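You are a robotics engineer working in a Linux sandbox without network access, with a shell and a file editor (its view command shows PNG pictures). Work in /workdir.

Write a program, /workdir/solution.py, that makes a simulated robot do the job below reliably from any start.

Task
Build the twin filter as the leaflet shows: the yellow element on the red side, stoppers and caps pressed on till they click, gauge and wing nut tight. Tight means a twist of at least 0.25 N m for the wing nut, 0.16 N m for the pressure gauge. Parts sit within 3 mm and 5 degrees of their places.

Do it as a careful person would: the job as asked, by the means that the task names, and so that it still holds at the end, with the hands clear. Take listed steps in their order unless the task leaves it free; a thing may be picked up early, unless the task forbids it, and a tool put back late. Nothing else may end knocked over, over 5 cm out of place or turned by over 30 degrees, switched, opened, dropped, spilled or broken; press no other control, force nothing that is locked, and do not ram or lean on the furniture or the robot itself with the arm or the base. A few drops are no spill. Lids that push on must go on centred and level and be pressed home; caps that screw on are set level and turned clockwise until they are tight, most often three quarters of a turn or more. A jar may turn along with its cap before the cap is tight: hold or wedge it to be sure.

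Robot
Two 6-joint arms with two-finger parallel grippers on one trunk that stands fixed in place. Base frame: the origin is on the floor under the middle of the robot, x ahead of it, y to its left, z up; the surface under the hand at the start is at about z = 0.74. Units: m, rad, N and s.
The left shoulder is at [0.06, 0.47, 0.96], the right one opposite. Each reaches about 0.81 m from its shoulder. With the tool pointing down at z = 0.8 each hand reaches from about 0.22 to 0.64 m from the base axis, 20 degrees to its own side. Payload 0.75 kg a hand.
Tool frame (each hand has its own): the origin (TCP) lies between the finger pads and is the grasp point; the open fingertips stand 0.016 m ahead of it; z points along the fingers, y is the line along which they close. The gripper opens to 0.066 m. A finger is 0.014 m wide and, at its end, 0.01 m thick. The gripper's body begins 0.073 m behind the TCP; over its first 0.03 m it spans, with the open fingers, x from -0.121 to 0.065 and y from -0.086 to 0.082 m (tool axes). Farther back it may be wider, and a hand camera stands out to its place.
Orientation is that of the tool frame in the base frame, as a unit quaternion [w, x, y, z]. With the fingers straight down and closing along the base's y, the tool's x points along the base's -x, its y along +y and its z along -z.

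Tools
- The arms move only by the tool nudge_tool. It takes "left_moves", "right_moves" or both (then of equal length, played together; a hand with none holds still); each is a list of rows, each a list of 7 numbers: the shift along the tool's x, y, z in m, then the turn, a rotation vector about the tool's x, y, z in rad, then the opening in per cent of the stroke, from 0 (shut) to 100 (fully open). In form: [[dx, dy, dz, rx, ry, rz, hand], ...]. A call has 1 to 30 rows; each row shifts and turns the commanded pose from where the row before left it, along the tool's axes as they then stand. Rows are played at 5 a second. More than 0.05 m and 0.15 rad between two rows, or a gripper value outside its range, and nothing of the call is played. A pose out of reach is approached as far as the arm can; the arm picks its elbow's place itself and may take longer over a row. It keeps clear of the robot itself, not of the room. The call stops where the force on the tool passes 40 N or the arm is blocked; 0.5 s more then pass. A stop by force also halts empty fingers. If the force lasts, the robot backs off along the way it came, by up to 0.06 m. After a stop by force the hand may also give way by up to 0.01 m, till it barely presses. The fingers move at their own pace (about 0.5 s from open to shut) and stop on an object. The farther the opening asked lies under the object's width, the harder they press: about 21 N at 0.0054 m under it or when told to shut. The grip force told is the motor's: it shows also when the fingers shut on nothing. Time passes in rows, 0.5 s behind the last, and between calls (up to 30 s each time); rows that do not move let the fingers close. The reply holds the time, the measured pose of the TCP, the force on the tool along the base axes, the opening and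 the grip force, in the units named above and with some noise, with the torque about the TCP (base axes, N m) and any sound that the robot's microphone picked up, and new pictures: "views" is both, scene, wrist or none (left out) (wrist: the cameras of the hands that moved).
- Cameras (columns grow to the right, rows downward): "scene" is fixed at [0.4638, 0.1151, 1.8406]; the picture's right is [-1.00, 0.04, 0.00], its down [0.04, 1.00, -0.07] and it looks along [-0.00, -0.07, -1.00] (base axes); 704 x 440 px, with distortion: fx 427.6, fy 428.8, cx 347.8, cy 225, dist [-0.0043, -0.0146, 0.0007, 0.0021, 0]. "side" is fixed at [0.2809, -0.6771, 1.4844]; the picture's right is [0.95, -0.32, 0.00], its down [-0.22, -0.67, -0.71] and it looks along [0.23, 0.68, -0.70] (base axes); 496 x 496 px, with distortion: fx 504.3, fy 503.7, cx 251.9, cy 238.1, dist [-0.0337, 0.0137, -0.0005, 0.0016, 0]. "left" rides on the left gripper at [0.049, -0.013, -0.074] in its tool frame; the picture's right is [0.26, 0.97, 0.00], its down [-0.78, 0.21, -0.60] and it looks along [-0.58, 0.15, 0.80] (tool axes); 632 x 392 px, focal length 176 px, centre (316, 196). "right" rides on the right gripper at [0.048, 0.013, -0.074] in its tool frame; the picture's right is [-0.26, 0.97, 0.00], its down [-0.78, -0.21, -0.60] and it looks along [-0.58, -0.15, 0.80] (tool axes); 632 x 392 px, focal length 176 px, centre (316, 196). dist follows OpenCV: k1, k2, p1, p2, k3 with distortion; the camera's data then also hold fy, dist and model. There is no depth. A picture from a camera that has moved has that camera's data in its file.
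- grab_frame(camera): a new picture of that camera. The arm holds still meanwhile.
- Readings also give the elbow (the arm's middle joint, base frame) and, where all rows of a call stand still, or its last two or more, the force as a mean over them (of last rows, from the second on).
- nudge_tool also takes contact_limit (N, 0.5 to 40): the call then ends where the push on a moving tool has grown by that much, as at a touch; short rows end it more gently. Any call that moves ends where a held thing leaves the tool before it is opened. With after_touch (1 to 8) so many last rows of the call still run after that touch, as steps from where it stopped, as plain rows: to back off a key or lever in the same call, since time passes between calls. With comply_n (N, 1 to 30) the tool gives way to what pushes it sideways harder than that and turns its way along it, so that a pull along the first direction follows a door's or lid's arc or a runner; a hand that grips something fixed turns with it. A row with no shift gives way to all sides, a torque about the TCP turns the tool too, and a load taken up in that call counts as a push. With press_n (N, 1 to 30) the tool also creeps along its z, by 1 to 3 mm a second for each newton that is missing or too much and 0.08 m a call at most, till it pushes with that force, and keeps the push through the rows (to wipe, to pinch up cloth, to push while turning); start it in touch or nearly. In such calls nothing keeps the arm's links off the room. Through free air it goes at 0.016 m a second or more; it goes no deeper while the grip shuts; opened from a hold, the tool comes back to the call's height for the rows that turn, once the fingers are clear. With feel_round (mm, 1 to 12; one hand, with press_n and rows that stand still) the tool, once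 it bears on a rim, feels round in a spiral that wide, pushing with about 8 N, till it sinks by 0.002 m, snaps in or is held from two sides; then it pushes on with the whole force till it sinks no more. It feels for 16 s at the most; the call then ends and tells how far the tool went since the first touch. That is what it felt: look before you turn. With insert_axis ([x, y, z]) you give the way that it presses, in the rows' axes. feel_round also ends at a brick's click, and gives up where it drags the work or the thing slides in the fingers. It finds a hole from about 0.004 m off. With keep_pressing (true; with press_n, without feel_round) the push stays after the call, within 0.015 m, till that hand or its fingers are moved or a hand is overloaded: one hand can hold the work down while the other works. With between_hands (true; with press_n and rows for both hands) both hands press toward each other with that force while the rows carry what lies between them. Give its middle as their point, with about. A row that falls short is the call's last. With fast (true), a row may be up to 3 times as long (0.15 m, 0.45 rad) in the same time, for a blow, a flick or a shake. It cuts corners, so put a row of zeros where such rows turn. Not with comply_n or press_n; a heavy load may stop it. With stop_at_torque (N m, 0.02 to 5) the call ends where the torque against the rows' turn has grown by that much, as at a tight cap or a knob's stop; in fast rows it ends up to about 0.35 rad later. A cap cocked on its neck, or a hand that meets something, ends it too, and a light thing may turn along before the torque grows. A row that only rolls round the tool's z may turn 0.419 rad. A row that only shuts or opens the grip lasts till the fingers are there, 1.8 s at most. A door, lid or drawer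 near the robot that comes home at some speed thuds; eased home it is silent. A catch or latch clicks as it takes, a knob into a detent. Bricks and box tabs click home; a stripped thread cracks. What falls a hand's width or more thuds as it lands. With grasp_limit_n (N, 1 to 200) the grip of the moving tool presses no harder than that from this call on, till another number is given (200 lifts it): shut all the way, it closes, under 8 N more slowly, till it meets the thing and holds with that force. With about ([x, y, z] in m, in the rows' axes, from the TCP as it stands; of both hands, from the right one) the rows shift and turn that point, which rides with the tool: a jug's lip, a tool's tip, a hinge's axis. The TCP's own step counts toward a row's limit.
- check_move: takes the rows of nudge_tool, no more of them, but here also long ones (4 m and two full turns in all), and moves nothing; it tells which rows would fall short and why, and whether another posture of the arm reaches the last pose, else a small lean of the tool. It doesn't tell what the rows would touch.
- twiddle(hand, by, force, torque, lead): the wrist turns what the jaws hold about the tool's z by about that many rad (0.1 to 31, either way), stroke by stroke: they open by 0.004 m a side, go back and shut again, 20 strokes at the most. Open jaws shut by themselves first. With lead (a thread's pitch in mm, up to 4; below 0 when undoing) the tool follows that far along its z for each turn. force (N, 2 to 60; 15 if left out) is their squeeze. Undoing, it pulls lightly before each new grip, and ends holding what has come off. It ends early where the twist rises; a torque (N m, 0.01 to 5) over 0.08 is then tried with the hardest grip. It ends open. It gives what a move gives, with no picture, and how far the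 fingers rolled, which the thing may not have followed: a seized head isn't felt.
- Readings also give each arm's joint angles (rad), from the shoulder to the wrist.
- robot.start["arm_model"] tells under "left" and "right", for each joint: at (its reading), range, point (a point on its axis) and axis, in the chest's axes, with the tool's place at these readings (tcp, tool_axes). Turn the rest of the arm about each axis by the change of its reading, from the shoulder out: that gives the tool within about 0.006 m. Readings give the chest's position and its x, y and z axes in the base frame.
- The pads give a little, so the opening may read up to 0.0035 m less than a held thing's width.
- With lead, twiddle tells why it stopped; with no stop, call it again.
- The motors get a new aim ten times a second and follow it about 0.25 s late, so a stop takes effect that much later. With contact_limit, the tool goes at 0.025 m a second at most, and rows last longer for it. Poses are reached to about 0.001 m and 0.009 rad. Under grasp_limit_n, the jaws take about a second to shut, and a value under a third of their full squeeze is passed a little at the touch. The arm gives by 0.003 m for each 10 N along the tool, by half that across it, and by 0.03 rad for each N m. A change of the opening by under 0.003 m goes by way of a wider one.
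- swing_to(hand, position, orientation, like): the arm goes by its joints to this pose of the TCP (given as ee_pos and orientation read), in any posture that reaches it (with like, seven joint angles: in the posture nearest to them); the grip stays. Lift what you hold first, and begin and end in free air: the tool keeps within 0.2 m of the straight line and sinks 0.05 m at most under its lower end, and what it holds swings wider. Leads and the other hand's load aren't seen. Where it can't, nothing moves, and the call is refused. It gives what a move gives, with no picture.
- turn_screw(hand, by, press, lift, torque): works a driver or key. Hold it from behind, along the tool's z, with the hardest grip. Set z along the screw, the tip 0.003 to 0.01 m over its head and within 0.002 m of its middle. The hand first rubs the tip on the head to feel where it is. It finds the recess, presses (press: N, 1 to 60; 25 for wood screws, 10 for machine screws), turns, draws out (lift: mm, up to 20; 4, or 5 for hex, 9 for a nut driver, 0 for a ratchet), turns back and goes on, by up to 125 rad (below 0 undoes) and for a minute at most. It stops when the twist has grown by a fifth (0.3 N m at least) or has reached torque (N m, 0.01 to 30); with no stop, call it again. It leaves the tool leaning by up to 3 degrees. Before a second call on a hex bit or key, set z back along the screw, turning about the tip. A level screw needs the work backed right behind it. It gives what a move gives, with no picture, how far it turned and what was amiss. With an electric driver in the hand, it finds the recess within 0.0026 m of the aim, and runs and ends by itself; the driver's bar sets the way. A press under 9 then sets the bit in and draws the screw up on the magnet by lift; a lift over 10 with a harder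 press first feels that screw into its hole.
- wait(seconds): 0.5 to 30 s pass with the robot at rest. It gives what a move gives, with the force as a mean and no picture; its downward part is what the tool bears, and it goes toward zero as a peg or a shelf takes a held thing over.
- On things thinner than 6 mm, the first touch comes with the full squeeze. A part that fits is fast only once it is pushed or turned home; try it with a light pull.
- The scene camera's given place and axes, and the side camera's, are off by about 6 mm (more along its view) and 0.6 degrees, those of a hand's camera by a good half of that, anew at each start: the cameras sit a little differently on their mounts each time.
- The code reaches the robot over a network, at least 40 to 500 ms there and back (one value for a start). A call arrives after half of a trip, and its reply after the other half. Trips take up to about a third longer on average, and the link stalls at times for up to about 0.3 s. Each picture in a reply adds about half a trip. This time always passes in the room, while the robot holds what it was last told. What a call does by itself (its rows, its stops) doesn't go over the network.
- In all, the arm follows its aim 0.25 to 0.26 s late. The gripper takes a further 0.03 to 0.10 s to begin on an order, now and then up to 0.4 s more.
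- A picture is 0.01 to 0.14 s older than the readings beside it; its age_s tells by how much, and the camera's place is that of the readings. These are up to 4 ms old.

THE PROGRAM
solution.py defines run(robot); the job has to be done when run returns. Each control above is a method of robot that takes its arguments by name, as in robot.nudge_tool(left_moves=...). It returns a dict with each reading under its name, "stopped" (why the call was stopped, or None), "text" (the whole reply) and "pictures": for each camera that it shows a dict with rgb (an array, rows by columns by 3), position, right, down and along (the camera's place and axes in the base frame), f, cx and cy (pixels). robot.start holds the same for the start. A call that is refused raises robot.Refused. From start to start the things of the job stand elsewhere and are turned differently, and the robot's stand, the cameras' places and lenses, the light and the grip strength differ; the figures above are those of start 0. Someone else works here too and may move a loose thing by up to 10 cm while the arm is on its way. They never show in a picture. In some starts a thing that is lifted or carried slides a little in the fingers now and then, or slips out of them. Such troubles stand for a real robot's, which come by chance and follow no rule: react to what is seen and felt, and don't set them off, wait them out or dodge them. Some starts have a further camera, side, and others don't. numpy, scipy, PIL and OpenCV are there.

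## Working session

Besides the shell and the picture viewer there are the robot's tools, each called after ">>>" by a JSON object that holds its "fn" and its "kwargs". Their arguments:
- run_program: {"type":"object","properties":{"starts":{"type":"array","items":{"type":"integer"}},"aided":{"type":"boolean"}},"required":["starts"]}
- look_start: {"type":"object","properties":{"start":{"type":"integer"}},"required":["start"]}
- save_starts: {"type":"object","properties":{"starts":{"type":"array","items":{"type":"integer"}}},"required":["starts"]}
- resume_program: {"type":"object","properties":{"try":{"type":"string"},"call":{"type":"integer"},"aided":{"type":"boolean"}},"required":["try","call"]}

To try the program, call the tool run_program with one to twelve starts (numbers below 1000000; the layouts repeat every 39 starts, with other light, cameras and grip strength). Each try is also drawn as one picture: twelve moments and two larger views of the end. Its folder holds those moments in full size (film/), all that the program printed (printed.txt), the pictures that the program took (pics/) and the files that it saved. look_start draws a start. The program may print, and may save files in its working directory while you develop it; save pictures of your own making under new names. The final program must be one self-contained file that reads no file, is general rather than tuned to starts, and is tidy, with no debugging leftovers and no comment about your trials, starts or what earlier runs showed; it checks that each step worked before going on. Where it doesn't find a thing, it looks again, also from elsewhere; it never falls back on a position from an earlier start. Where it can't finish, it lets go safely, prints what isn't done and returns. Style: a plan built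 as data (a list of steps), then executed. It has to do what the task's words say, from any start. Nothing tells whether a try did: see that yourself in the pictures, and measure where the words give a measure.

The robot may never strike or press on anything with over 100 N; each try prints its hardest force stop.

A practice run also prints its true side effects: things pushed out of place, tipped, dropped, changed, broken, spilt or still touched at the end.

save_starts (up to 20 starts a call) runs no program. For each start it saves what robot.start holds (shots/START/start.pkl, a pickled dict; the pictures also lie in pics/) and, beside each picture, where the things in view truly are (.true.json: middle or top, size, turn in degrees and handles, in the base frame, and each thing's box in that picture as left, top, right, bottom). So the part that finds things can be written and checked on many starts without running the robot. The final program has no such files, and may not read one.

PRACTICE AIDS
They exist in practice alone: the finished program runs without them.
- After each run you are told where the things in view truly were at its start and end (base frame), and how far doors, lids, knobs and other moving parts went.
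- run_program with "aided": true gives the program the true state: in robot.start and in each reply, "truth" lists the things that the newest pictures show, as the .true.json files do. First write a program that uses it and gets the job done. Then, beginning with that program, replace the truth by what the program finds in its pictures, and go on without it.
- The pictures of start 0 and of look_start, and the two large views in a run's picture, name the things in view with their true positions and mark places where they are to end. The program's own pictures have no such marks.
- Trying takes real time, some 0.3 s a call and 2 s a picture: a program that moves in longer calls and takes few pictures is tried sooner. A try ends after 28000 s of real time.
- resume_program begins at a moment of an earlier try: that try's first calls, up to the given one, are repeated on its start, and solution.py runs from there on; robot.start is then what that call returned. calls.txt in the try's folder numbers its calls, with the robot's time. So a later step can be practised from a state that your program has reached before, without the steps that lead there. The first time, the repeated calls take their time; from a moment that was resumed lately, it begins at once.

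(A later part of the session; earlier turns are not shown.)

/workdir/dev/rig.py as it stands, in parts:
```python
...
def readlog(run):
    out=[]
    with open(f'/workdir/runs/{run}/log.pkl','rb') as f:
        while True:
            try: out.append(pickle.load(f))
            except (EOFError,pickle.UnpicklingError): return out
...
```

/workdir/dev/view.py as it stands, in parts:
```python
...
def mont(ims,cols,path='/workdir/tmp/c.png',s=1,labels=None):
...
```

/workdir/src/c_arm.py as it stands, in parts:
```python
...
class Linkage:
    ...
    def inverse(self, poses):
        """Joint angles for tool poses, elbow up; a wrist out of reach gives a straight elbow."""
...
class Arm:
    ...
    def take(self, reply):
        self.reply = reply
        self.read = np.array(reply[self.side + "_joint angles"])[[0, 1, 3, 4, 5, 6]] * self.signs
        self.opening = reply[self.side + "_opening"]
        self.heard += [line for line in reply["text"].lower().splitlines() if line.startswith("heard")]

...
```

```bash
cd /workdir; sed -n '9,40p' runs/010_start65/log.txt | cut -c1-200 | sed -e 's/ base \[.*//' ; echo; awk '/STEP press a stopper into the yellow/,/DONE press a stopper into the yellow/' runs/010_start65/log.txt | cut -c1-200 | sed -e 's/ base \[.*//' | tail -n +10
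```

```text
[30 111s] right cal score 0.68 737 [ 6.41 -7.49 -3.39 -1.18 -1.    1.7 ]
[33 122s] right cal score 0.73 873 [ 2.2   2.57  1.75  0.35 -0.41  0.  ]
[37 139s] right cal score 0.76 886 [ 3.17 -2.64  0.86 -0.34 -0.15 -0.37]
[39 145s] right cal score 0.70 790 [ 1.21  1.47  0.18 -0.02 -0.18  0.16]
[41 152s] right cal score 0.77 721 [ 0.05  0.99  0.58 -0.06  0.08  0.  ]
[43 159s] right cal score 0.77 707 [-0.2   0.5   0.67 -0.18  0.2  -0.06]
[45 164s] right cal score 0.77 820 [-1.03 -0.27 -1.34 -0.02  0.1  -0.  ]
[47 169s] right cal score 0.77 798 [ 0.3   0.47  0.44  0.03 -0.14  0.03]
[49 183s] base vs truth [-0.26  1.9   0.    0.    0.    0.1 ]
[49 183s] STEP lay a seal ring on the red side left 1.2
[49 183s]   grasp 0 lean -10 az 12 cost 1.2
[51 190s]   sight 0.76 250 [-1.73  0.68 -0.13  0.02 -0.03  0.  ] sd [0.09 0.09 0.37]
[51 190s]   grasp 0 lean -10 az 12 cost 1.3
[53 193s]   sight 0.76 242 [ 0.61  0.09  0.29  0.02 -0.14  0.  ] sd [0.09 0.08 0.27]
[53 193s]   grasp 0 lean -10 az 12 cost 1.2
[56 198s]   at grasp miss 1.1 [-1.56 -0.39  1.46 -0.06  0.47 -0.17] [-0.37 -0.12  0.2   0.11  0.11 -0.24]
[58 200s]   gripped 52.6 force 32.4
[60 204s]   held 0.73/0.73 225 [-0.33  0.41 -0.76 -0.27 -0.45 -0.04] loose [-0.42  0.43 -0.55 -0.45 -1.13 -0.07] op 52.6
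[62 211s]   held 0.69/0.71 227 [-0.54  0.43 -0.23 -0.36 -0.72 -0.06] loose [-0.72  0.47  0.17 -0.65 -2.7  -0.12] op 52.6
[62 211s]   base 0.63 481 [ 0.1   0.08 -1.24 -0.13 -0.08  0.03] sd [0.09 0.09 0.18]
[63 213s]     top at [ 0.5  0.9 44.   0.3] lag [-0.  0. -0.  1.  2. -1.] w [ 1. -1.  0.] [ 0.2   0.18 -0.04] op 52.6 true [ 0.9  0.7 42.7] tilt 1 yaw -162.0
[65 216s]   held 0.68/0.68 225 [-0.58  0.45 -0.33 -0.35 -0.44 -0.06] loose [-0.7   0.48 -0.07 -0.59 -1.39 -0.1 ] op 52.6
[65 216s]   base 0.61 441 [ 0.83  0.29 -1.02 -0.06 -0.04 -0.01] sd [0.08 0.08 0.15]
[66 217s]     hover at [-0.2 -0.  23.4  0.2] lag [ 0.  2. -2. -1.  2.  0.] w [ 3. -3. -1.] [ 0.71  0.73 -0.17] op 52.6 true [-0.1  0.5 22.7] tilt 0 yaw -162.0
[67 219s]     hover at [ 0.4  0.1 21.5  0.2] lag [ 1.  2. -0. -2.  1.  2.] w [ 1. -1. -1.] [ 0.23  0.33 -0.08] op 52.6 true [ 0.9  0.7 20.7] tilt 0 yaw -162.0
[68 220s]   held 0.64/0.65 225 [-0.57  0.41 -0.41 -0.42 -0.37 -0.07] loose [-0.7   0.45  0.   -0.79 -1.83 -0.14] op 52.6
[68 220s]   base 0.61 452 [-1.01  0.45 -1.02 -0.06 -0.04  0.02] sd [0.08 0.08 0.13]
[69 222s]     hover at [-1.  -0.8 16.9  0.2] lag [ 0. -0. -3. -2.  3.  0.] w [ 3. -3.  1.] [ 0.72  0.69 -0.17] op 52.6 true [-0.8 -0.7 16.7] tilt 0 yaw -162.0
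[70 223s]     hover at [-0.1  0.2 19.3  0.1] lag [ 0. -0.  2. -2. -3.  1.] w [-3.  3. -0.] [-0.63 -0.54  0.13] op 52.6 true [-0.1  0.5 18.7] tilt 0 yaw -162.0
[71 225s]     to 16 at [-0.5  0.1 16.4  0.2] lag [ 0.  3. -2. -3.  1.  3.] w [ 4. -4. -1.] [ 0.81  0.9  -0.23] op 52.6 true [-1.1  0.3 16.7] tilt 0 yaw -162.0
[72 226s]     to 12 at [ 0.1  0.5 13.9  0.2] lag [ 0.  3. -1. -2.  1.  3.] w [ 3. -3. -2.] [ 0.52  0.63 -0.16] op 52.6 true [-1.1  0.3 13.7] tilt 0 yaw -162.0
[73 227s]     to 10 at [ 0.1  0.8 10.4  0.2] lag [ 0.  2.  1. -2.  1.  1.] w [ 0. -0. -1.] [ 0.04  0.13 -0.02] op 52.6 true [-1.1  0.3  9.7] tilt 0 yaw -162.0

[212 466s]   held 0.69/0.69 106 [-0.85  0.58  0.5  -0.31 -0.12  0.01] loose [-0.93  0.68  0.64 -0.69 -0.18  0.03] op 14.5
[212 466s]   base 0.71 585 [ 0.06  0.07 -0.35  0.03 -0.04 -0.14] sd [0.11 0.12 0.29]
[212 466s]   onto 0.72 103 [ 0.4   0.17 -0.63 -0.31 -0.27 -0.  ]
[213 468s]     hover at [-2.2 -0.6 15.1  0.6] lag [-2. -2.  0.  1. -4. -2.] w [-2.  2.  0.] [-0.53 -0.49  0.03] op 14.5 true [-2.   0.1 15.5] tilt 0 yaw -147.0
[214 470s]     hover at [-2.  -0.4 12.9  0.2] lag [-3.  0. -4.  2.  1. -4.] w [ 3. -5.  2.] [1.   0.66 0.03] op 14.5 true [-2.   0.1 13.5] tilt 1 yaw -147.0
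[215 470s]   held 0.69/0.69 108 [-0.78  0.5   0.36 -0.16 -0.24  0.01] loose [-0.86  0.53  0.38 -0.28 -0.42  0.03] op 14.5
[215 470s]   base 0.73 545 [ 0.9   0.53 -0.33  0.03 -0.07  0.04] sd [0.11 0.12 0.27]
[215 470s]   onto 0.68 88 [ 0.04  0.49 -0.83 -0.66 -0.63  0.  ]
[216 472s]     hover at [-1.7  1.3 13.1  0.3] lag [-3.  3. -3. -2.  3.  0.] w [ 4. -5.  1.] [1.11 0.86 0.  ] op 14.5 true [-2.2  1.1 12.5] tilt 1 yaw -147.0
[217 474s]     hover at [-0.7 -0.6 12.2  0.2] lag [ 1.  1. -2. -3. -0.  6.] w [ 2. -2.  0.] [ 0.36  0.4  -0.06] op 14.5 true [-2.   0.1 12.5] tilt 1 yaw -146.0
[218 475s]     hover at [-0.7 -0.6 12.2  0.2] lag [ 1.  1. -2. -3. -1.  2.] w [ 2. -3.  1.] [ 0.53  0.51 -0.02] op 14.5 true [-2.   0.1 12.5] tilt 1 yaw -146.0
[219 477s]     to 10 at [-0.1  0.1  9.8  0.2] lag [ 1.  2. -3. -3.  3.  2.] w [ 4. -5.  1.] [ 1.05  0.93 -0.02] op 14.5 true [-1.1  0.3  9.5] tilt 1 yaw -146.0
[220 478s]     to 6 at [-0.8  0.8  7.1  0.3] lag [-1.  4. -5. -3.  5.  2.] w [ 6. -8.  1.] [ 1.71  1.41 -0.02] op 14.5 true [-1.3  1.3  7.5] tilt 1 yaw -146.0
[221 480s]     to 4 at [-1.2  0.3  3.3  0.2] lag [-1.  3. -6. -3.  4.  0.] w [ 6. -8.  1.] [1.66 1.35 0.  ] op 14.5 true [-2.   0.1  3.5] tilt 1 yaw -146.0
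[222 481s]     to 0 at [0.  0.7 1.4 0.3] lag [-3.  2.  1.  5.  1. -7.] w [ 0. -1. -1.] [ 0.2  -0.03  0.07] op 14.5 true [-1.3  1.3  1.5] tilt 1 yaw -146.0
[223 483s] TEXT ['heard: snap']
[223 483s]     to -2 at [0.3 1.  0.5 0.3] lag [-3.  3.  5.  5. -4. -4.] w [-2.  2. -3.] [-0.58 -0.63  0.05] op 14.5 true [-0.3  1.5  0.5] tilt 1 yaw -146.0
[224 484s]     F 4 at [0.7 0.1 0.4 0.1] lag [ 1.  7.  6. -1.  1.  0.] w [-1.  1. -4.] [-0.16 -0.09 -0.01] op 14.5 true [-0.1  0.5  0.5] tilt 1 yaw -146.0
[225 485s]     F 7 at [ 1.  -0.2  0.4  0.1] lag [ 1. 12.  9.  1.  1. -1.] w [-1.  1. -7.] [-0.15 -0.11  0.01] op 14.5 true [-0.1  0.5  0.5] tilt 1 yaw -146.0
[226 487s]     F 10 at [0.1 0.3 0.5 0.1] lag [-2. 18. 13.  1.  0.  0.] w [ -1.   1. -10.] [-0.19 -0.17 -0.  ] op 14.5 true [-1.1  0.3  0.5] tilt 1 yaw -146.0
[227 488s]     F 13 at [0.1 0.3 0.5 0.1] lag [-2. 23. 17.  0.  0. -1.] w [ -1.   1. -13.] [-0.19 -0.18  0.01] op 14.5 true [-1.1  0.3  0.5] tilt 1 yaw -146.0
[228 490s]     F 16 at [-0.2 -0.1 -0.1  0.1] lag [-2. 29. 18.  0.  1. -3.] w [  1.  -1. -15.] [0.26 0.16 0.03] op 14.5 true [-1.1  0.3  0.5] tilt 1 yaw -146.0
[229 491s]     F 19 at [-0.2 -0.1 -0.1  0.1] lag [-3. 34. 22. -0.  1. -3.] w [  1.  -1. -18.] [0.25 0.16 0.03] op 14.5 true [-1.1  0.3  0.5] tilt 1 yaw -146.0
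[230 492s]     F 22 at [-0.2 -0.1 -0.1  0.1] lag [-3. 40. 26. -0.  1. -3.] w [  1.  -1. -21.] [0.24 0.15 0.03] op 14.5 true [-1.1  0.3  0.5] tilt 1 yaw -146.0
[232 496s]     released at [-0.  -0.5 -0.1  0.4] lag [ 0. -3.  5.  2. -7. -4.] w [-6.  8. -1.] [-1.69 -1.41  0.05] op 24.6 true [-0.1  0.5  0.5] tilt 0 yaw -147.0
[234 500s]   DONE press a stopper into the yellow element true [-0.1  0.5  0.5] tilt 0 yaw -147.0
```

```bash
cd /workdir; awk '/STEP lay the yoke/,0' runs/010_start65/log.txt | cut -c1-200 | sed -e 's/ base \[.*//' | grep -vE "grasp|sight" | sed -e 's/lag \[[^]]*\]//' | head -90
```

```text
[388 783s] STEP lay the yoke over the rod and the lids right 1.0
[398 803s]   gripped 25.8 force 32.9
[400 806s]   held 0.80/0.79 163 [-0.23 -0.17  0.26  0.32 -0.01 -0.21] loose [-0.35 -0.2   0.38  0.42 -0.03 -0.23] op 25.8
[402 813s]   held 0.83/0.84 165 [-0.35 -0.21  0.62  0.19 -0.14 -0.13] loose [-0.39 -0.23  0.65  0.25 -0.15 -0.14] op 25.8
[402 813s]   base 0.76 247 [ 1.16 -0.48 -0.09 -0.02 -0.02  0.02] sd [0.19 0.31 0.55]
[403 815s]     hover at [ 0.5 -2.3 28.3  0.3]  w [3. 4. 2.] [-0.83  0.49  0.04] op 25.8 true [ 0.6 -1.3 28.2] tilt 0 yaw 78.0
[404 817s]     hover at [ 1.  -1.3 25.4  0.6]  w [-10. -17.  -6.] [ 3.89 -2.24 -0.28] op 25.8 true [ 0.6 -1.3 26.2] tilt 1 yaw 78.0
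[405 818s]   held 0.84/0.84 166 [-0.35 -0.21  0.62  0.17 -0.11 -0.13] loose [-0.38 -0.22  0.64  0.24 -0.1  -0.15] op 25.8
[405 818s]   base 0.75 244 [-0.14 -0.21 -0.15 -0.02 -0.01  0.13] sd [0.19 0.31 0.55]
[406 820s]     hover at [ 0.7  0.8 23.1  0.5]  w [-5. -7. -2.] [ 1.57 -1.   -0.13] op 25.8 true [ 1.1  0.8 24.2] tilt 1 yaw 78.0
[407 821s]     hover at [ 0.7  0.8 24.8  0.4]  w [ -6. -10.  -3.] [ 2.15 -1.37 -0.18] op 25.8 true [ 1.1  0.8 24.2] tilt 1 yaw 78.0
[408 822s]     hover at [ 0.1  1.3 25.6  0.5]  w [15. 26.  8.] [-5.74  3.23  0.39] op 25.8 true [-0.   1.6 27.2] tilt 1 yaw 78.0
[409 824s]     to 22 at [-0.9  1.9 26.3  0.8]  w [12. 21.  4.] [-4.47  2.59  0.31] op 25.8 true [-0.   1.6 26.2] tilt 1 yaw 78.0
[409 824s]   STUCK
[410 825s]   held 0.83/0.83 165 [-0.42 -0.21  0.63  0.17 -0.15 -0.13] loose [-0.39 -0.22  0.62  0.28 -0.17 -0.15] op 25.8
[410 825s]   base 0.75 244 [-0.07 -1.22 -0.51 -0.1  -0.03 -0.16] sd [0.19 0.31 0.54]
[410 825s]     stuck at [-1.5  1.7 24.8  0.7]  w [13. 22.  6.] [-4.81  2.77  0.33] op 25.8 true [-0.   1.6 25.2] tilt 1 yaw 78.0
[412 828s]     hover at [ 0.4  1.  30.3  0.1]  w [-0.  0. -0.] [-0.01 -0.06 -0.05] op 25.8 true [ 2.1  1.1 30.2] tilt 0 yaw 78.0
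[413 830s]     hover at [-0.2  1.2 26.5  0.1]  w [-2. -2. -0.] [ 0.41 -0.31 -0.07] op 25.8 true [ 1.1  0.8 26.2] tilt 0 yaw 78.0
[414 831s]   held 0.84/0.84 165 [-0.42 -0.21  0.65  0.15 -0.07 -0.12] loose [-0.45 -0.22  0.7   0.24 -0.1  -0.14] op 25.8
[414 831s]   base 0.75 245 [ 0.16  0.97 -0.36 -0.05 -0.05  0.03] sd [0.19 0.31 0.55]
[415 833s]     hover at [-0.2  1.  25.2  0.2]  w [-1. -1. -0.] [ 0.18 -0.11 -0.03] op 25.8 true [ 1.1  0.8 25.2] tilt 0 yaw 78.0
[416 834s]     hover at [ 0.5 -0.5 24.8  0.2]  w [0. 0. 0.] [0.05 0.   0.01] op 25.8 true [ 1.4 -0.1 25.2] tilt 0 yaw 78.0
[417 836s]     to 22 at [ 0.  -0.3 26.   0.1]  w [-13. -21. -10.] [ 4.88 -2.74 -0.29] op 25.8 true [ 1.4 -0.1 25.2] tilt 0 yaw 78.0
[417 836s]   STUCK
[418 837s]   held 0.83/0.83 165 [-0.42 -0.22  0.65  0.21 -0.11 -0.13] loose [-0.45 -0.23  0.7   0.29 -0.13 -0.15] op 25.8
[418 837s]   base 0.75 244 [ 0.07  0.47 -0.15 -0.02 -0.04 -0.  ] sd [0.2  0.31 0.55]
[418 837s]     stuck at [ 0.3  0.8 25.8  0.2]  w [-13. -21.  -9.] [ 4.72 -2.7  -0.29] op 25.8 true [ 0.2  0.6 26.2] tilt 0 yaw 78.0
[420 840s]     hover at [-0.5  1.  30.2  0.1]  w [-15. -24.  -8.] [ 5.21 -3.01 -0.35] op 25.8 true [-0.8  0.4 31.2] tilt 0 yaw 78.0
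[421 841s]     hover at [-1.3 -0.4 29.6  0.2]  w [-18. -30. -11.] [ 6.41 -3.65 -0.43] op 25.8 true [-0.6 -0.5 29.2] tilt 0 yaw 78.0
[422 842s]   held 0.83/0.83 165 [-0.35 -0.21  0.6   0.2  -0.13 -0.13] loose [-0.37 -0.22  0.63  0.26 -0.14 -0.15] op 25.8
[422 842s]   base 0.76 244 [ 0.06 -0.45 -0.27 -0.05 -0.04  0.02] sd [0.2  0.31 0.55]
[423 844s]     hover at [ 0.   0.1 26.5  0.1]  w [-11. -19.  -7.] [ 4.1  -2.37 -0.27] op 25.8 true [ 0.4 -0.3 26.2] tilt 0 yaw 78.0
[424 846s]     to 22 at [ 0.4  0.  22.5  0.1]  w [-5. -9. -3.] [ 1.96 -1.15 -0.14] op 25.8 true [ 1.4 -0.1 22.2] tilt 0 yaw 78.0
[425 847s]     to 19 at [-0.2  0.2 21.9  0. ]  w [-16. -27. -10.] [ 6.   -3.46 -0.4 ] op 25.8 true [ 0.2  0.6 22.2] tilt 0 yaw 78.0
[425 847s]   STUCK
[426 848s]   held 0.84/0.84 165 [-0.32 -0.21  0.65  0.22 -0.13 -0.15] loose [-0.41 -0.23  0.71  0.26 -0.12 -0.17] op 25.8
[426 848s]   base 0.75 243 [-0.03 -0.06 -0.19 -0.04 -0.    0.05] sd [0.19 0.31 0.54]
[426 848s]     stuck at [-0.1  0.1 20.9  0.1]  w [ -9. -15.  -6.] [ 3.27 -1.89 -0.22] op 25.8 true [ 0.2  0.6 21.2] tilt 0 yaw 78.0
[428 852s]     released at [-0.4  1.4 28.5  0.9]  w [13. 23.  3.] [-4.64  2.71  0.32] op 35.9 true [ 0.4 -0.3 -0.8] tilt 2 yaw 77.0
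[430 855s]   DONE lay the yoke over the rod and the lids true [ 0.4 -0.3 -0.8] tilt 2 yaw 77.0
[430 855s] STEP screw on the wing nut right 0.9
[441 876s]   gripped 46.7 force 33.0
[443 880s]   held 0.74/0.74 135 [ 0.2  -0.02 -0.15 -0.27  0.22 -0.03] loose [ 0.24  0.02 -0.18 -0.42  0.33 -0.12] op 46.7
[445 888s]   held 0.76/0.76 135 [ 0.15  0.01 -0.08 -0.34  0.01 -0.07] loose [ 0.17  0.06 -0.1  -0.55  0.   -0.2 ] op 46.7
[445 888s]   base 0.79 218 [ 0.02  0.88 -0.06  0.11  0.   -0.12] sd [0.14 0.27 0.42]
[446 890s]     hover at [-0.4 -0.8 19.3  0.2]  w [-15. -25. -10.] [ 5.31 -2.98 -0.76] op 46.7 true [-0.8  0.4 18.7] tilt 0 yaw -162.0
[447 891s]     hover at [-0.7  0.6 17.8  0.2]  w [-33. -53. -20.] [11.37 -6.47 -1.62] op 46.7 true [-1.   1.4 17.7] tilt 0 yaw -162.0
[448 892s]   held 0.76/0.76 135 [ 0.14  0.01 -0.05 -0.37  0.03 -0.22] loose [ 0.15  0.06 -0.08 -0.65 -0.   -0.42] op 46.7
[448 892s]   base 0.80 192 [-0.54  0.25 -0.05  0.01 -0.    0.06] sd [0.15 0.28 0.43]
[449 894s]     hover at [ 0.3  1.  11.3  0.2]  w [2. 4. 2.] [-0.89  0.51  0.12] op 46.7 true [-1.   1.4 11.7] tilt 0 yaw -162.0
[450 896s]     hover at [ 0.1  1.1 15.1  0.4]  w [15. 25.  8.] [-5.25  3.06  0.76] op 46.7 true [-1.   1.4 15.7] tilt 1 yaw -162.0
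[451 897s]     hover at [0.7 0.2 9.9 0.3]  w [6. 9. 5.] [-2.02  1.07  0.27] op 46.7 true [-0.8  0.4 10.7] tilt 0 yaw -162.0
[452 898s]     to 10 at [1.4 0.2 6.6 0.3]  w [41. 65. 24.] [-13.84   7.91   2.09] op 46.7 true [0.2 0.6 7.7] tilt 0 yaw -162.0
[453 900s]     to 7 at [0.8 0.4 7.2 0.1]  w [13. 21.  7.] [-4.38  2.48  0.66] op 46.7 true [0.2 0.6 7.7] tilt 0 yaw -162.0
[454 901s]     to 4 at [1.2 0.3 6.4 0.1]  w [10. 16.  3.] [-3.1   1.78  0.47] op 46.7 true [0.2 0.6 7.7] tilt 0 yaw -162.0
[455 903s]     to 1 at [0.5 0.5 7.5 0.4]  w [ 7. 12. -0.] [-2.28  1.36  0.35] op 46.7 true [0.2 0.6 7.7] tilt 0 yaw -162.0
[456 909s]     stroke 0 115 deg got 114.9 tq 0.16 at [0.9 0.6 6.6 0.8]  w [ -72. -140.  -53.] [ 27.76 -16.05   4.84] op 46.7 true [0.2 0.6 7.7] tilt 0 yaw 83.0 base 
[459 914s]   regrip base 0.73 part 0.74 [-0.09  0.15  0.36  0.13  0.03  0.15] h 7.4
[459 914s]   next grip 18 run 90 lean 20
[459 914s] TROUBLE the right arm cannot reach that far
```

```bash
cd /workdir; sed -n '41,52p' runs/010_start65/log.txt | cut -c1-200 | sed -e 's/ base \[.*//' ; echo; awk '/STEP set the white/,/DONE set the white/' runs/010_start65/log.txt | cut -c1-200 | sed -e 's/ base \[.*//' | grep -E " at |STUCK" | head -16; cat > tmp/q.py <<'E'
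import sys; sys.path[:0]=['/workdir/dev']
from rig2 import *
L=readlog(sys.argv[1]);a,b=int(sys.argv[2]),int(sys.argv[3]);h=sys.argv[4]
class R: start=L[0]['reply']
A=Arm(R,h)
for e,nx in zip(L[a:b],L[a+1:b+1]):
    if e['call']!='nudge_tool': continue
    A.take(e['reply']);c=e['ctx'][h];aim=A.nominal.inverse(c['cmd'])
    print(e['n'],len(e['args'][h+'_moves']),'read',(A.read*1e3).round().astype(int),'lead',((aim-A.read)*1e3).round().astype(int),'sense',c['sense'].astype(int),'F',e['reply'][h+'_contact_force'])
E
python3 tmp/q.py 010_start65 402 429 right
```

```text
[74 229s]     to 6 at [-0.2 -0.1  6.5  0.1] lag [ 0.  0. -0. -1. -0.  1.] w [ 1. -1. -0.] [ 0.08  0.11 -0.03] op 52.6 true [-1.1  0.3  6.7] tilt 0 yaw -162.0
[75 230s]     to 4 at [-0.   0.5  4.   0.1] lag [ 0.  1.  0. -2.  0.  0.] w [ 0. -0. -0.] [-0.    0.05 -0.  ] op 52.6 true [-0.1  0.5  3.7] tilt 0 yaw -162.0
[76 232s]     to 0 at [-0.   0.6  2.   0.1] lag [-0.  3.  1. -2. -2.  1.] w [ 0. -0. -1.] [-0.03  0.07 -0.01] op 52.6 true [-0.1  0.5  1.7] tilt 0 yaw -162.0
[77 233s]     to -2 at [0.2 1.  1.9 0.2] lag [-0.  8.  2. -3. -6.  3.] w [ 2. -3. -5.] [ 0.26  0.49 -0.11] op 52.6 true [-0.1  0.5  1.7] tilt 0 yaw -162.0
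[77 233s]   STUCK
[78 234s]   held 0.64/0.64 224 [-0.62  0.44 -0.15 -0.16 -0.26 -0.02] loose [-0.72  0.46  0.05 -0.28 -0.98 -0.03] op 52.6
[78 234s]   base 0.55 399 [ 1.15 -0.14 -1.21 -0.14 -0.17  0.11] sd [0.08 0.08 0.11]
[78 234s]     stuck at [-0.1  0.3  1.9  0.3] lag [-1.  8.  2. -3. -6.  3.] w [ 2. -3. -5.] [ 0.27  0.48 -0.11] op 52.6 true [-0.1  0.5  1.7] tilt 0 yaw -162.0
[80 238s]     hover at [-0.1  0.6 22.3  0.1] lag [-0. -1.  0. -2.  3.  1.] w [-1.  1.  1.] [-0.16 -0.13  0.02] op 52.6 true [-0.3  1.5 21.7] tilt 1 yaw -161.0
[81 239s]     hover at [ 0.5  1.6 21.2  0.3] lag [-0. -0.  3. -2.  1.  2.] w [-3.  3. -0.] [-0.58 -0.48  0.11] op 52.6 true [-0.3  1.5 20.7] tilt 1 yaw -161.0
[82 240s]   held 0.64/0.64 225 [-0.6   0.44 -0.48 -0.33 -0.29 -0.05] loose [-0.72  0.45 -0.23 -0.59 -1.13 -0.1 ] op 52.6
[82 240s]   base 0.60 422 [-0.76  0.2  -1.11 -0.02 -0.05 -0.06] sd [0.08 0.08 0.14]

[155 368s]   at grasp miss 1.5 [-0.03 -0.21  2.46  0.01 -0.2   0.34] [-0.55 -0.98 -0.18 -0.13  0.16 -0.12]
[162 383s]     hover at [-1.1 -0.1 28.7  0.3] lag [ 1. -0. -0. -2. -1. -1.] w [ 0. -0.  0.] [0.02 0.04 0.01] op 32.8 true [-0.4 -0.4 28.5] tilt 1 yaw 78.0
[163 385s]     hover at [-1.3 -0.2 26.7  0.3] lag [ 1. -1.  0. -4. -3. -1.] w [-2.  3. -0.] [-0.68 -0.33  0.01] op 32.8 true [ 0.6 -0.2 26.5] tilt 1 yaw 78.0
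[165 388s]     hover at [-1.6 -0.6 22.9  0.3] lag [-1.  2. -8.  1.  3. -1.] w [ 12. -21.   4.] [ 4.32  2.4  -0.01] op 32.8 true [-1.5  0.3 21.5] tilt 1 yaw 78.0
[166 389s]     hover at [-1.1 -0.6 23.8  0.3] lag [ 0. -0. -3. -1. -0.  1.] w [ 4. -6.  2.] [ 1.25  0.72 -0.02] op 32.8 true [-1.3 -0.6 22.5] tilt 1 yaw 78.0
[167 391s]     hover at [ 1.5 -1.4 25.3  0. ] lag [ 2. -0.  1.  0. -0.  1.] w [-1.  2. -0.] [-0.43 -0.2  -0.01] op 32.8 true [ 0.6 -0.2 24.5] tilt 1 yaw 78.0
[168 392s]     to 22 at [ 0.2 -0.5 19.   0.1] lag [ 0. -1. -8.  1.  9.  2.] w [ 11. -20.   6.] [ 4.31  2.41 -0.04] op 32.8 true [-0.6  0.5 18.5] tilt 1 yaw 78.0
[169 394s]     to 19 at [ 1.   0.2 19.4  0.2] lag [ 0. -1.  4.  1.  0.  0.] w [-6. 11. -2.] [-2.22 -1.25  0.01] op 32.8 true [ 0.4  0.8 19.5] tilt 1 yaw 78.0
[170 395s]     to 16 at [ 0.1 -0.5 14.5  0.2] lag [ 0. -5.  4.  1. -3.  0.] w [-9. 16. -2.] [-3.34 -1.89  0.01] op 32.8 true [-0.6  0.5 14.5] tilt 1 yaw 78.0
[171 396s]     to 13 at [ 1.   0.2 15.6  0.1] lag [  0.  -3.  15.   1. -11.   0.] w [-23.  41.  -8.] [-8.51 -4.78  0.04] op 32.8 true [ 0.4  0.8 15.5] tilt 1 yaw 78.0
[171 396s]   STUCK
[172 397s]     stuck at [-0.1  0.8 16.4  0.2] lag [  0.  -1.  15.   1. -12.   0.] w [-21.  38.  -9.] [-8.01 -4.49  0.03] op 32.8 true [ 0.4  0.8 15.5] tilt 1 yaw 78.0
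[174 401s]     hover at [ 0.9  0.4 28.2  0.2] lag [-0. -2.  2.  2.  1. -3.] w [-5.  9. -1.] [-1.76 -1.03  0.03] op 32.8 true [ 1.4  1.  27.5] tilt 1 yaw 78.0
[175 402s]     hover at [ 0.3 -0.1 26.6  0.2] lag [-1. -0. -1.  2.  1. -1.] w [ 1. -2.  1.] [0.37 0.16 0.01] op 32.8 true [ 0.6 -0.2 26.5] tilt 1 yaw 78.0
[177 405s]     hover at [-0.7 -0.6 22.1  0.3] lag [ 0. -4.  0. -0. -1.  1.] w [-4.  6.  0.] [-1.31 -0.72 -0.01] op 32.8 true [-0.4 -0.4 21.5] tilt 1 yaw 78.0
[178 407s]     hover at [-0.4  0.3 24.   0.1] lag [ 0.  0. -3. -2.  3.  0.] w [ 5. -9.  2.] [1.97 1.13 0.  ] op 32.8 true [-0.4 -0.4 22.5] tilt 1 yaw 78.0
402 1 read [1040  766  757   40 1464 -349] lead [  2 -10 -18  12   4  -7] sense [ 1  1 -1  1  1 -1] F [-4.5, -8.2, -3.4]
403 3 read [1037  766  770   40 1456 -361] lead [-4 -9 -7 11 -3 -3] sense [-1  1  1  1 -1 -1] F [2.3, 2.0, 0.8]
404 3 read [1035  771  770   40 1456 -360] lead [ -3 -15   1  11 -13   1] sense [-1  1  1  1 -1  1] F [-3.3, -4.8, -2.8]
405 1 read [1035  771  770   40 1454 -360] lead [ -3 -15   0  11 -11   1] sense [-1  1  1  1 -1  1] F [-3.6, -4.5, -2.1]
406 3 read [1030  768  784   45 1440 -361] lead [  1 -67  -2   6  -7   0] sense [-1 -1  1  1 -1  1] F [6.4, 11.1, -4.4]
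407 3 read [1030  766  782   45 1442 -361] lead [  6 -67   1   1 -10   0] sense [ 1 -1  1 -1 -1  1] F [2.9, 4.0, -6.4]
408 3 read [1030  756  799   44 1424 -361] lead [  6 -58 -15   2   6   0] sense [ 1 -1  1 -1 -1  1] F [10.9, 17.1, -1.0]
409 3 read [1031  754  801   40 1417 -361] lead [  5  -4 -23   6  11  -1] sense [ 1  1 -1 -1  1  1] F [2.8, 4.0, 0.7]
410 1 read [1031  756  803   40 1417 -361] lead [  5  -6 -25   6  11  -1] sense [ 1  1 -1 -1  1  1] F [2.4, 4.0, 0.4]
411 3 read [1031  757  782   40 1438 -361] lead [  3 -13 -16   6  -2   1] sense [ 1  1 -1 -1  1  1] F [-8.9, -13.0, -5.2]
412 3 read [1031  759  778   40 1450 -361] lead [  5 -12 -19   4   1   3] sense [ 1  1 -1 -1  1  1] F [-6.9, -11.9, -5.7]
413 3 read [1031  761  787   40 1438 -361] lead [  6 -14  -5   4   0   3] sense [ 1  1  1 -1 -1  1] F [-2.9, -3.8, -2.4]
414 1 read [1031  763  787   40 1438 -361] lead [  6 -16  -5   4   0   3] sense [ 1  1  1 -1 -1  1] F [-2.1, -4.9, -2.5]
415 3 read [1033  761  791   37 1431 -360] lead [  4 -63  -5   7   0   2] sense [ 1 -1  1 -1 -1  1] F [10.3, 17.6, -1.6]
416 3 read [1035  761  792   37 1435 -358] lead [  2 -63  -6  11   1   0] sense [ 1 -1  1  1  1  1] F [8.3, 14.5, -2.6]
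417 3 read [1035  759  792   37 1433 -358] lead [ -2 -61   5  11 -13  -5] sense [-1 -1  1  1 -1 -1] F [7.2, 12.1, -2.3]
418 1 read [1033  759  792   38 1431 -358] lead [  0 -61   5  10 -11  -5] sense [-1 -1  1  1 -1 -1] F [9.8, 14.8, -1.6]
419 3 read [1030  756  775   40 1447 -358] lead [  2 -59 -16   7  -1  -3] sense [-1 -1 -1  1  1 -1] F [-1.1, -1.0, -7.6]
420 3 read [1033  770  757   38 1459 -358] lead [  4 -18  -7  11  -5  -3] sense [ 1  1 -1  1  1 -1] F [-4.5, -8.9, -3.3]
421 3 read [1035  768  763   40 1452 -358] lead [  2 -68  13   9 -12  -4] sense [ 1 -1  1  1 -1 -1] F [5.7, 8.4, -3.4]
422 1 read [1035  768  764   40 1452 -358] lead [  2 -68  12   9 -12  -4] sense [ 1 -1  1  1 -1 -1] F [5.4, 9.3, -3.3]
423 3 read [1033  766  777   40 1445 -358] lead [ -1 -68  11   9 -14  -5] sense [-1 -1  1  1 -1 -1] F [9.4, 15.3, -2.1]
424 3 read [1033  764  794   40 1431 -360] lead [  0 -67   7   9 -13  -3] sense [-1 -1  1  1 -1 -1] F [11.3, 19.1, -1.3]
425 3 read [1033  764  796   40 1426 -360] lead [  0 -67  15   9 -18  -4] sense [-1 -1  1  1 -1 -1] F [9.5, 17.2, -1.6]
426 1 read [1033  763  801   40 1422 -360] lead [  0 -66  10   9 -14  -4] sense [-1 -1  1  1 -1 -1] F [10.6, 16.9, -0.1]
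427 3 read [1031  763  801   40 1424 -360] lead [  1 -66   4  10 -10  -4] sense [-1 -1  1  1 -1 -1] F [0.0, 1.1, -6.1]
428 3 read [1031  749  803   40 1419 -360] lead [  1 -52   2  10  -5  -4] sense [-1 -1  1  1 -1 -1] F [8.0, 13.4, 3.0]
```

```bash
cd /workdir; cat tmp/feas.py; cat dev/view.py dev/common.py; grep -nE "STEP put a lid|left the|TROUBLE|gripped|heard" runs/010_start33/log.txt | cut -c1-260 | tail -8; grep -E "sight" runs/010_start{65,33}/log.txt | awk '{print $4}' | tr '\n' ' '
```

```text
import sys,json; sys.path[:0]=['dev']
from rig import *
from h_grasps import *
K={k.name:k for k in KINDS}
for n in range(39):
    s=pickle.load(open(f'shots/{n}/start.pkl','rb'));T=json.load(open(f'shots/{n}/pics/000_scene.true.json'))['things']
    class R: start=s
    arms=[Arm(R,h) for h in SIDES]
    for a,sg in zip(arms,(1,-1)): a.read=PARK*(sg,1,1,1,1,1)
    B=truth_pose(T[0]);parts=[Part(K[t['name']],truth_pose(t)) for t in T[1:]];out=[];t0=time.time()
    for st in PLAN:
        seat=B@frame(np.array(st.place)*MM);best=None
        cands=[p for p in parts if p.kind is st.kind and p.on_base is None]
        if not cands: out.append('?');continue
        res=[]
        for a,o in (arms,arms[::-1]):
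            S=Space(a,o,[(BASE,B)]+[(p.kind.shape,p.pose) for p in parts])
            pl=np.array([rate_placings(S,st,seat,tb[:,0],g.width*MM)[1].min(-1) for g,tb in zip(st.kind.grips,grasp_table(st.kind))])
            for p in cands:
                pk=rate_picks(S,st.kind,p.pose).min(-1);c=pk+pl;i=np.unravel_index(c.argmin(),c.shape);res.append((c[i],a.side,p,LEANS[i[1]]/DEG,pk.min(),pl.min()))
        c,side,p,lean,_,_=min(res,key=lambda r:r[0])
        if np.isfinite(c): out.append(f'{side[0]}{lean:.0f}'+('*' if c>6 else ''))
        else:
            p=min(res,key=lambda r:r[4])[2];out.append('[%s %.1f %.1f]'%(st.kind.name.split()[-1],min(r[4] for r in res),min(r[5] for r in res)))
        p.pose=seat;p.on_base=seat
    print(n,' '.join(out),'%.0fs'%(time.time()-t0),flush=True)
import cv2,numpy as np,pickle
def mont(ims,cols,path='/workdir/tmp/c.png',s=1,labels=None):
    H=max(i.shape[0] for i in ims);W=max(i.shape[1] for i in ims);out=[]
    for k,i in enumerate(ims):
        if i.ndim==2: i=np.dstack([i]*3)
        i=np.pad(np.clip(i,0,255).astype(np.uint8),((0,H-i.shape[0]),(0,W-i.shape[1]),(0,0)))
        i=np.ascontiguousarray(cv2.resize(i,None,fx=s,fy=s,interpolation=cv2.INTER_CUBIC if s>1 else cv2.INTER_AREA))
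        if labels is not None: cv2.putText(i,str(labels[k]),(3,14),0,.5,(255,0,255),1)
        out.append(i)
    while len(out)%cols: out.append(out[0]*0)
    cv2.imwrite(path,np.vstack([np.hstack(out[r:r+cols]) for r in range(0,len(out),cols)])[:,:,::-1])
def load(run): return pickle.load(open(f'/workdir/runs/{run}/log.pkl','rb'))
def proj(P,X):
    d=X-P['position'];z=d@P['along']
    return np.stack([P['cx']+P['f']*(d@P['right'])/z,P['cy']+P.get('fy',P['f'])*(d@P['down'])/z],-1)
def rect(P,o,ex,ey,xr,yr,s=3,grid=10):
    xs=np.arange(xr[0],xr[1],1/s);ys=np.arange(yr[0],yr[1],1/s)
    uv=proj(P,o+xs[None,:,None]*1e-3*ex+ys[:,None,None]*1e-3*ey).astype(np.float32)
    im=cv2.remap(P['rgb'],uv[...,0],uv[...,1],cv2.INTER_CUBIC);im=(255*(im/255.)**.6).astype(np.uint8)
    for x in range(-300,300,grid):
        for y in range(-300,300,grid):
            cv2.circle(im,(int((x-xr[0])*s),int((y-yr[0])*s)),1 if x%50 or y%50 else 2,(255,0,0) if x and y else (0,255,255),-1)
    return im
def overlay(pic,items,s=3,box=None,others=()):
    from d_fitting import visible_edges
    im=cv2.resize(pic.rgb,None,fx=s,fy=s,interpolation=cv2.INTER_CUBIC);allp=[]
    for k,(sh,T) in enumerate(items):
        _,px,_,_=visible_edges(pic,sh,T,others);allp.append(px)
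        for u in px: cv2.circle(im,(int((u[0]+.5)*s*4),int((u[1]+.5)*s*4)),4,[(255,0,255),(0,255,255),(255,128,0)][k%3],-1,cv2.LINE_AA,2)
    if box=='auto':
        p=np.vstack(allp)
        box=(max(0,int(p[:,0].min()-10)),max(0,int(p[:,1].min()-10)),int(p[:,0].max()+10),int(p[:,1].max()+10)) if len(p) else None
    return im if box is None else im[int(box[1]*s):int(box[3]*s),int(box[0]*s):int(box[2]*s)]
import sys; sys.path[:0]=['/workdir/dev','/workdir/src']
from view import *
from ba import *
import x0
np.set_printoptions(precision=2,suppress=True,linewidth=170)
MO={h:frame([.0486,s*.013,-.074],Rotation.from_matrix(np.array([[-.256*s,.9667,0],[-.7757,-.2056*s,-.5966],[-.5768,-.1527*s,.8025]]).T).as_matrix()) for h,s in (('left',-1),('right',1))}
@lru_cache(None)
def hand(half):
    lumps=[];marks=[]
    for s in (-1,1):
        f=lambda L:[(x,s*(half+y),z) for x,y,z in L]
        lumps+=[f([(8,0,16),(-1,0,16),(8,2,16),(-1,2,16),(19,5,-37),(19,23,-37),(-23,6,-50),(-23,25,-50),(19,7,-58),(19,25,-58),(-21,7,-58),(-21,25,-58)]),
          f([(x,y,z) for x,z in [(19,-36),(27,-41),(30,-49),(27,-56),(20,-58),(19,-58)] for y in (5.5,25)]),
          f([(x,y,z) for x in(-20,20) for y in (7,25) for z in(-58,-73)])]
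        marks+=[f([(8,0,16),(-1,0,16)])]
    return Shape(marks=marks,lumps=lumps)
def tool(r,h): p,R=x0.fk(h,x0.joints(r,h));return frame(p,R)
def wrist(r,h,mount=None):
    pic=Picture(r['pictures'][h]);T=tool(r,h);pic.pose=T@(MO[h] if mount is None else mount)
    return pic,T,[(hand(round(r[h+'_opening']*500)),T)]
def tw(x): return np.r_[x[:3]*1e3,x[3:]/DEG]
def truth_pose(t):
    return frame([t['centre'][0],t['centre'][1],t['foot_top_z'][0]],rot_z(t['yaw']*DEG))
125:[161 336s]   gripped 14.5 force 32.7
141:[174 357s] TEXT ['heard: snap']
159:[194 387s]   gripped 49.3 force 33.2
187:[226 442s]   gripped 49.0 force 33.2
206:[246 477s] STEP put a lid on the red side right 0.7
213:[258 503s]   gripped 52.9 force 32.7
215:[261 510s] TEXT ['heard: thud', 'stopped in row 14 (right hand): the held thing left the tool; the commanded pose is now the measured one']
216:[261 510s] TROUBLE the right arm was stopped: stopped in row 14 (right hand): the held thing left the tool; the commanded pose is now the measured one
0.76 0.76 0.74 0.03 0.77 0.75 0.66 0.62 0.56 0.57 0.57 0.54 0.49 0.47 0.64 0.64 0.67 0.66 0.64 0.60 0.83 0.79 0.78 0.77 0.12 0.08 0.74 0.70 0.74 0.72 0.60 0.67 0.57 0.61 0.53 0.50 0.61 0.52 0.70 0.67 
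```

```bash
cd /workdir; python3 - <<'E'
import sys; sys.path[:0]=['/workdir/dev']
from rig2 import *
L=readlog('010_start33')
for e in L[-5:]:
    r=e['reply'];h='left' if 'left_moves' in e['args'] else 'right'
    print(e['n'],r['t'],len(e['args'][h+'_moves']),r[h+'_ee_pos'],r[h+'_opening'],r['stopped'],[ (t['centre'],t['tilt']) for t in r.get('truth') or [] if t['name']=='tube lid'])
print(L[-1]['reply']['text'][:900])
for run in ('010_start65','010_start33'):
    L=readlog(run);last={}
    for e in L:
        T=e['reply'].get('truth') or []
        rs=[(tuple(t['centre']),t['tilt']) for t in T if t['name']=='seal ring']
        if rs!=last and e['n']<120 and e['n']>45 and 'ring' in e['ctx'].get('tag',''):
            h='left' if 'left_moves' in e['args'] else 'right'
            if run=='010_start33' or e['n']>108: print(run,e['n'],e['reply'][h+'_ee_pos'],rs)
        last=rs
E
```

```text
257 502.3 3 [0.5507, -0.2678, 0.7627] 0.0529 None [([0.548, -0.27, 0.755], 0), ([0.647, -0.285, 0.755], 0)]
258 503.3 2 [0.5507, -0.2678, 0.7627] 0.0529 None [([0.548, -0.27, 0.755], 0), ([0.647, -0.285, 0.755], 0)]
259 505.3 7 [0.55, -0.268, 0.7879] 0.0529 None [([0.547, -0.27, 0.78], 1), ([0.647, -0.285, 0.755], 0)]
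260 506.1 1 [0.5503, -0.2679, 0.7884] 0.0529 None [([0.547, -0.27, 0.781], 0), ([0.647, -0.285, 0.755], 0)]
261 509.8 18 [0.3857, -0.039, 0.953] 0.0003 stopped in row 14 (right hand): the held thing left the tool; the commanded pose is now the measured one [([0.413, -0.105, 0.755], 1), ([0.647, -0.285, 0.755], 0)]
t: 509.8
left_ee_pos: [0.2046, 0.5732, 1.1222]
left_orientation: [0.034, -0.289, 0.957, 0.018]
left_contact_force: [1.1, 0.2, 2.9]
left_ft_torque: [-0.02, 0.14, -0.02]
left_opening: 0.0592
left_grasp_force: 0.1
left_joint angles: [-0.6, -0.618, 0.0, 1.908, -0.016, 1.777, -0.019]
left_elbow: [-0.0427, 0.3975, 1.2394]
right_ee_pos: [0.3857, -0.039, 0.953]
right_orientation: [0.009, -0.42, 0.908, -0.011]
right_contact_force: [3.6, 3.4, 3.8]
right_ft_torque: [-0.1, 0.17, -0.03]
right_opening: 0.0003
right_grasp_force: 25.7
right_joint angles: [0.934, 0.7, 0.0, 0.862, -0.026, 1.574, 0.066]
right_elbow: [0.2047, -0.2768, 1.1522]
right joints allow a turn about the tool's z of: [2.967, -2.967]
chest position: [0.0, -0.0013, 0.9599]
chest axes: [[1.0, 0.0, 0.0], [0.0, 1.0, 0.0], [0.0, 0.0, 1.0]]
heard: thud
stopped in row 14 (right hand): the held thing left the tool; the commanded pose is now t
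010_start65 113 [0.4481, 0.3455, 0.7697] [((0.469, 0.407, 0.743), 0), ((0.361, 0.089, 0.772), 0)]
010_start65 114 [0.4479, 0.3456, 0.7694] [((0.483, 0.438, 0.742), 0), ((0.361, 0.089, 0.772), 0)]
010_start33 48 [0.3388, 0.3124, 0.8141] [((0.479, 0.403, 0.742), 0), ((0.329, 0.28, 0.751), 0)]
```

```bash
cd /workdir; grep "\[" tmp/feas.txt | cut -c1-170; python3 - <<'E'
import sys,json; sys.path[:0]=['dev']
from view import *
ims=[];ns=[0,9,27,28,29,30,37,5,7,10,14,22]
for n in ns:
    im=cv2.imread(f'shots/{n}/pics/000_scene.png')[:,:,::-1];ims.append(im[110:400,90:660].transpose(1,0,2)[::1,::-1].transpose(1,0,2)[::-1])
mont(ims,3,labels=ns)
E
```

```text
0 r20 [cap inf 0.3] r40 l0 l-10 l0 l20 l0 l20 l30 r-70 r10 r40 r30 r30 4s
1 r40 l0 r30 l0 l-20 l0 l0 l0 l0 l0 l0 [lid 0.8 0.2] r30 r50 l30 4s
3 r-10 r20 r40 l20 [ring 2.1 0.8] l20 l-60 l20 r0 l30 r-60 r20 r20 r-20 r-20 3s
5 r10 r20 r30 [ring inf 0.8] [ring inf 1.6] l0 r30 l0 l20 r10 l30 r10 r20 [yoke inf 0.3] r-20 3s
7 r-10 l10 r0 r30 [ring inf 0.7] r10 l70 l20 l-50 r10 l-70 r10 r30 r-20 r0 4s
8 r0 r10 r0 l10 r-20 l10 l-40 l0 l30 r20 r30 r10 r20 [yoke inf 0.1] r0 5s
9 r0 [cap inf 0.2] r-10 l-30 [ring inf 0.7] [element inf 0.0] r0 r0 [stopper 0.6 0.1] r10 r20 r0 r20 r0 r-10 5s
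10 l10 r20 r10 l-20 [ring inf 0.8] l20 l10 l0 l10 r30 r10 r30 r20 r-20 l0 5s
11 r10 r30 l20 l0 [ring 0.8 0.8] l10 l-40 l0 l20 l30 r50 r20 r20 r10 r10 5s
13 r0 r10 r0 l10 [ring 0.8 0.7] l0 l-40 l0 l40 r20 r30 r10 r10 r0 r10 6s
14 r0 l50 r30 l-10 [ring inf 0.7] l20 l-40 l0 l20 r20 r30 r10 r10 r0 r0 5s
15 r0 r10 r0 l10 [ring 0.5 0.8] l0 l-40 l0 l-30 r20 r30 r10 r0 r30 r10 5s
16 r0 r30 r0 l10 [ring 1.1 0.7] r10 l-30 l0 l30 r20 r20 r10 r10 r10 r0 5s
19 l0 r-30 l30 l-10 [ring 1.0 0.9] l0 r20 l0 r10 l10 r40 r30 r30 r-30 r30 5s
21 r0 r10 r0 l10 [ring 1.6 0.8] l10 l-50 l10 r0 r20 r20 r20 r20 r-10 r-10 5s
22 r10 l50 r0 l20 [ring inf 0.8] l0 l-40 l0 l-30 l10 r30 r30 r20 r-20 l20 4s
24 r-10 r0 r0 [ring 0.8 0.8] l40 r20 l20 r10 l20 r10 r20 r0 r10 r0 r0 6s
27 r10 [cap inf 0.2] r10 l0 l20 l0 l10 l0 l-10 l10 l20 r30 r30 l30 l-10 5s
28 r0 [cap inf 0.4] r0 l-20 [ring 1.3 0.8] l10 r0 l-10 l-40 l20 r20 r20 r0 r10 r-10 4s
29 r10 [cap inf 0.2] r20 l10 l10* l20 l-30 l0 r0 l20 r20 r30 r10 r-20 r-20 5s
30 r0 [cap inf 0.3] r0 l20 [ring 1.2 0.7] r50 [element inf 0.0] l20 l60 r10 r40 r10 r20 r0 r0 5s
32 r-10 r20 r0 l10 [ring 0.7 0.7] l10 r10 r0 l40 r10 r30 r0 r0 r0 r-20 6s
34 r0 r10 r0 l10 [ring 0.8 0.7] l0 l-40 l0 r0 l10 r30 r10 r0 r-30 l30 4s
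35 r0 r-20 r-30 l10 [ring 0.9 0.8] r-40 r30 l10 l30 r30 l40 r30 r0 r-20 r-20 3s
36 r10 r-30 r50 l10 [ring inf 0.9] l0 l30 l0 l-20 l10 l40 r40 r10 r-30 r30 5s
37 r10 r-40 [cap inf 0.2] l30 [ring 1.3 0.7] r0 [element 0.5 0.0] r20 [stopper 0.7 0.1] r0 r10 r0 r10 r10 r0 5s
```

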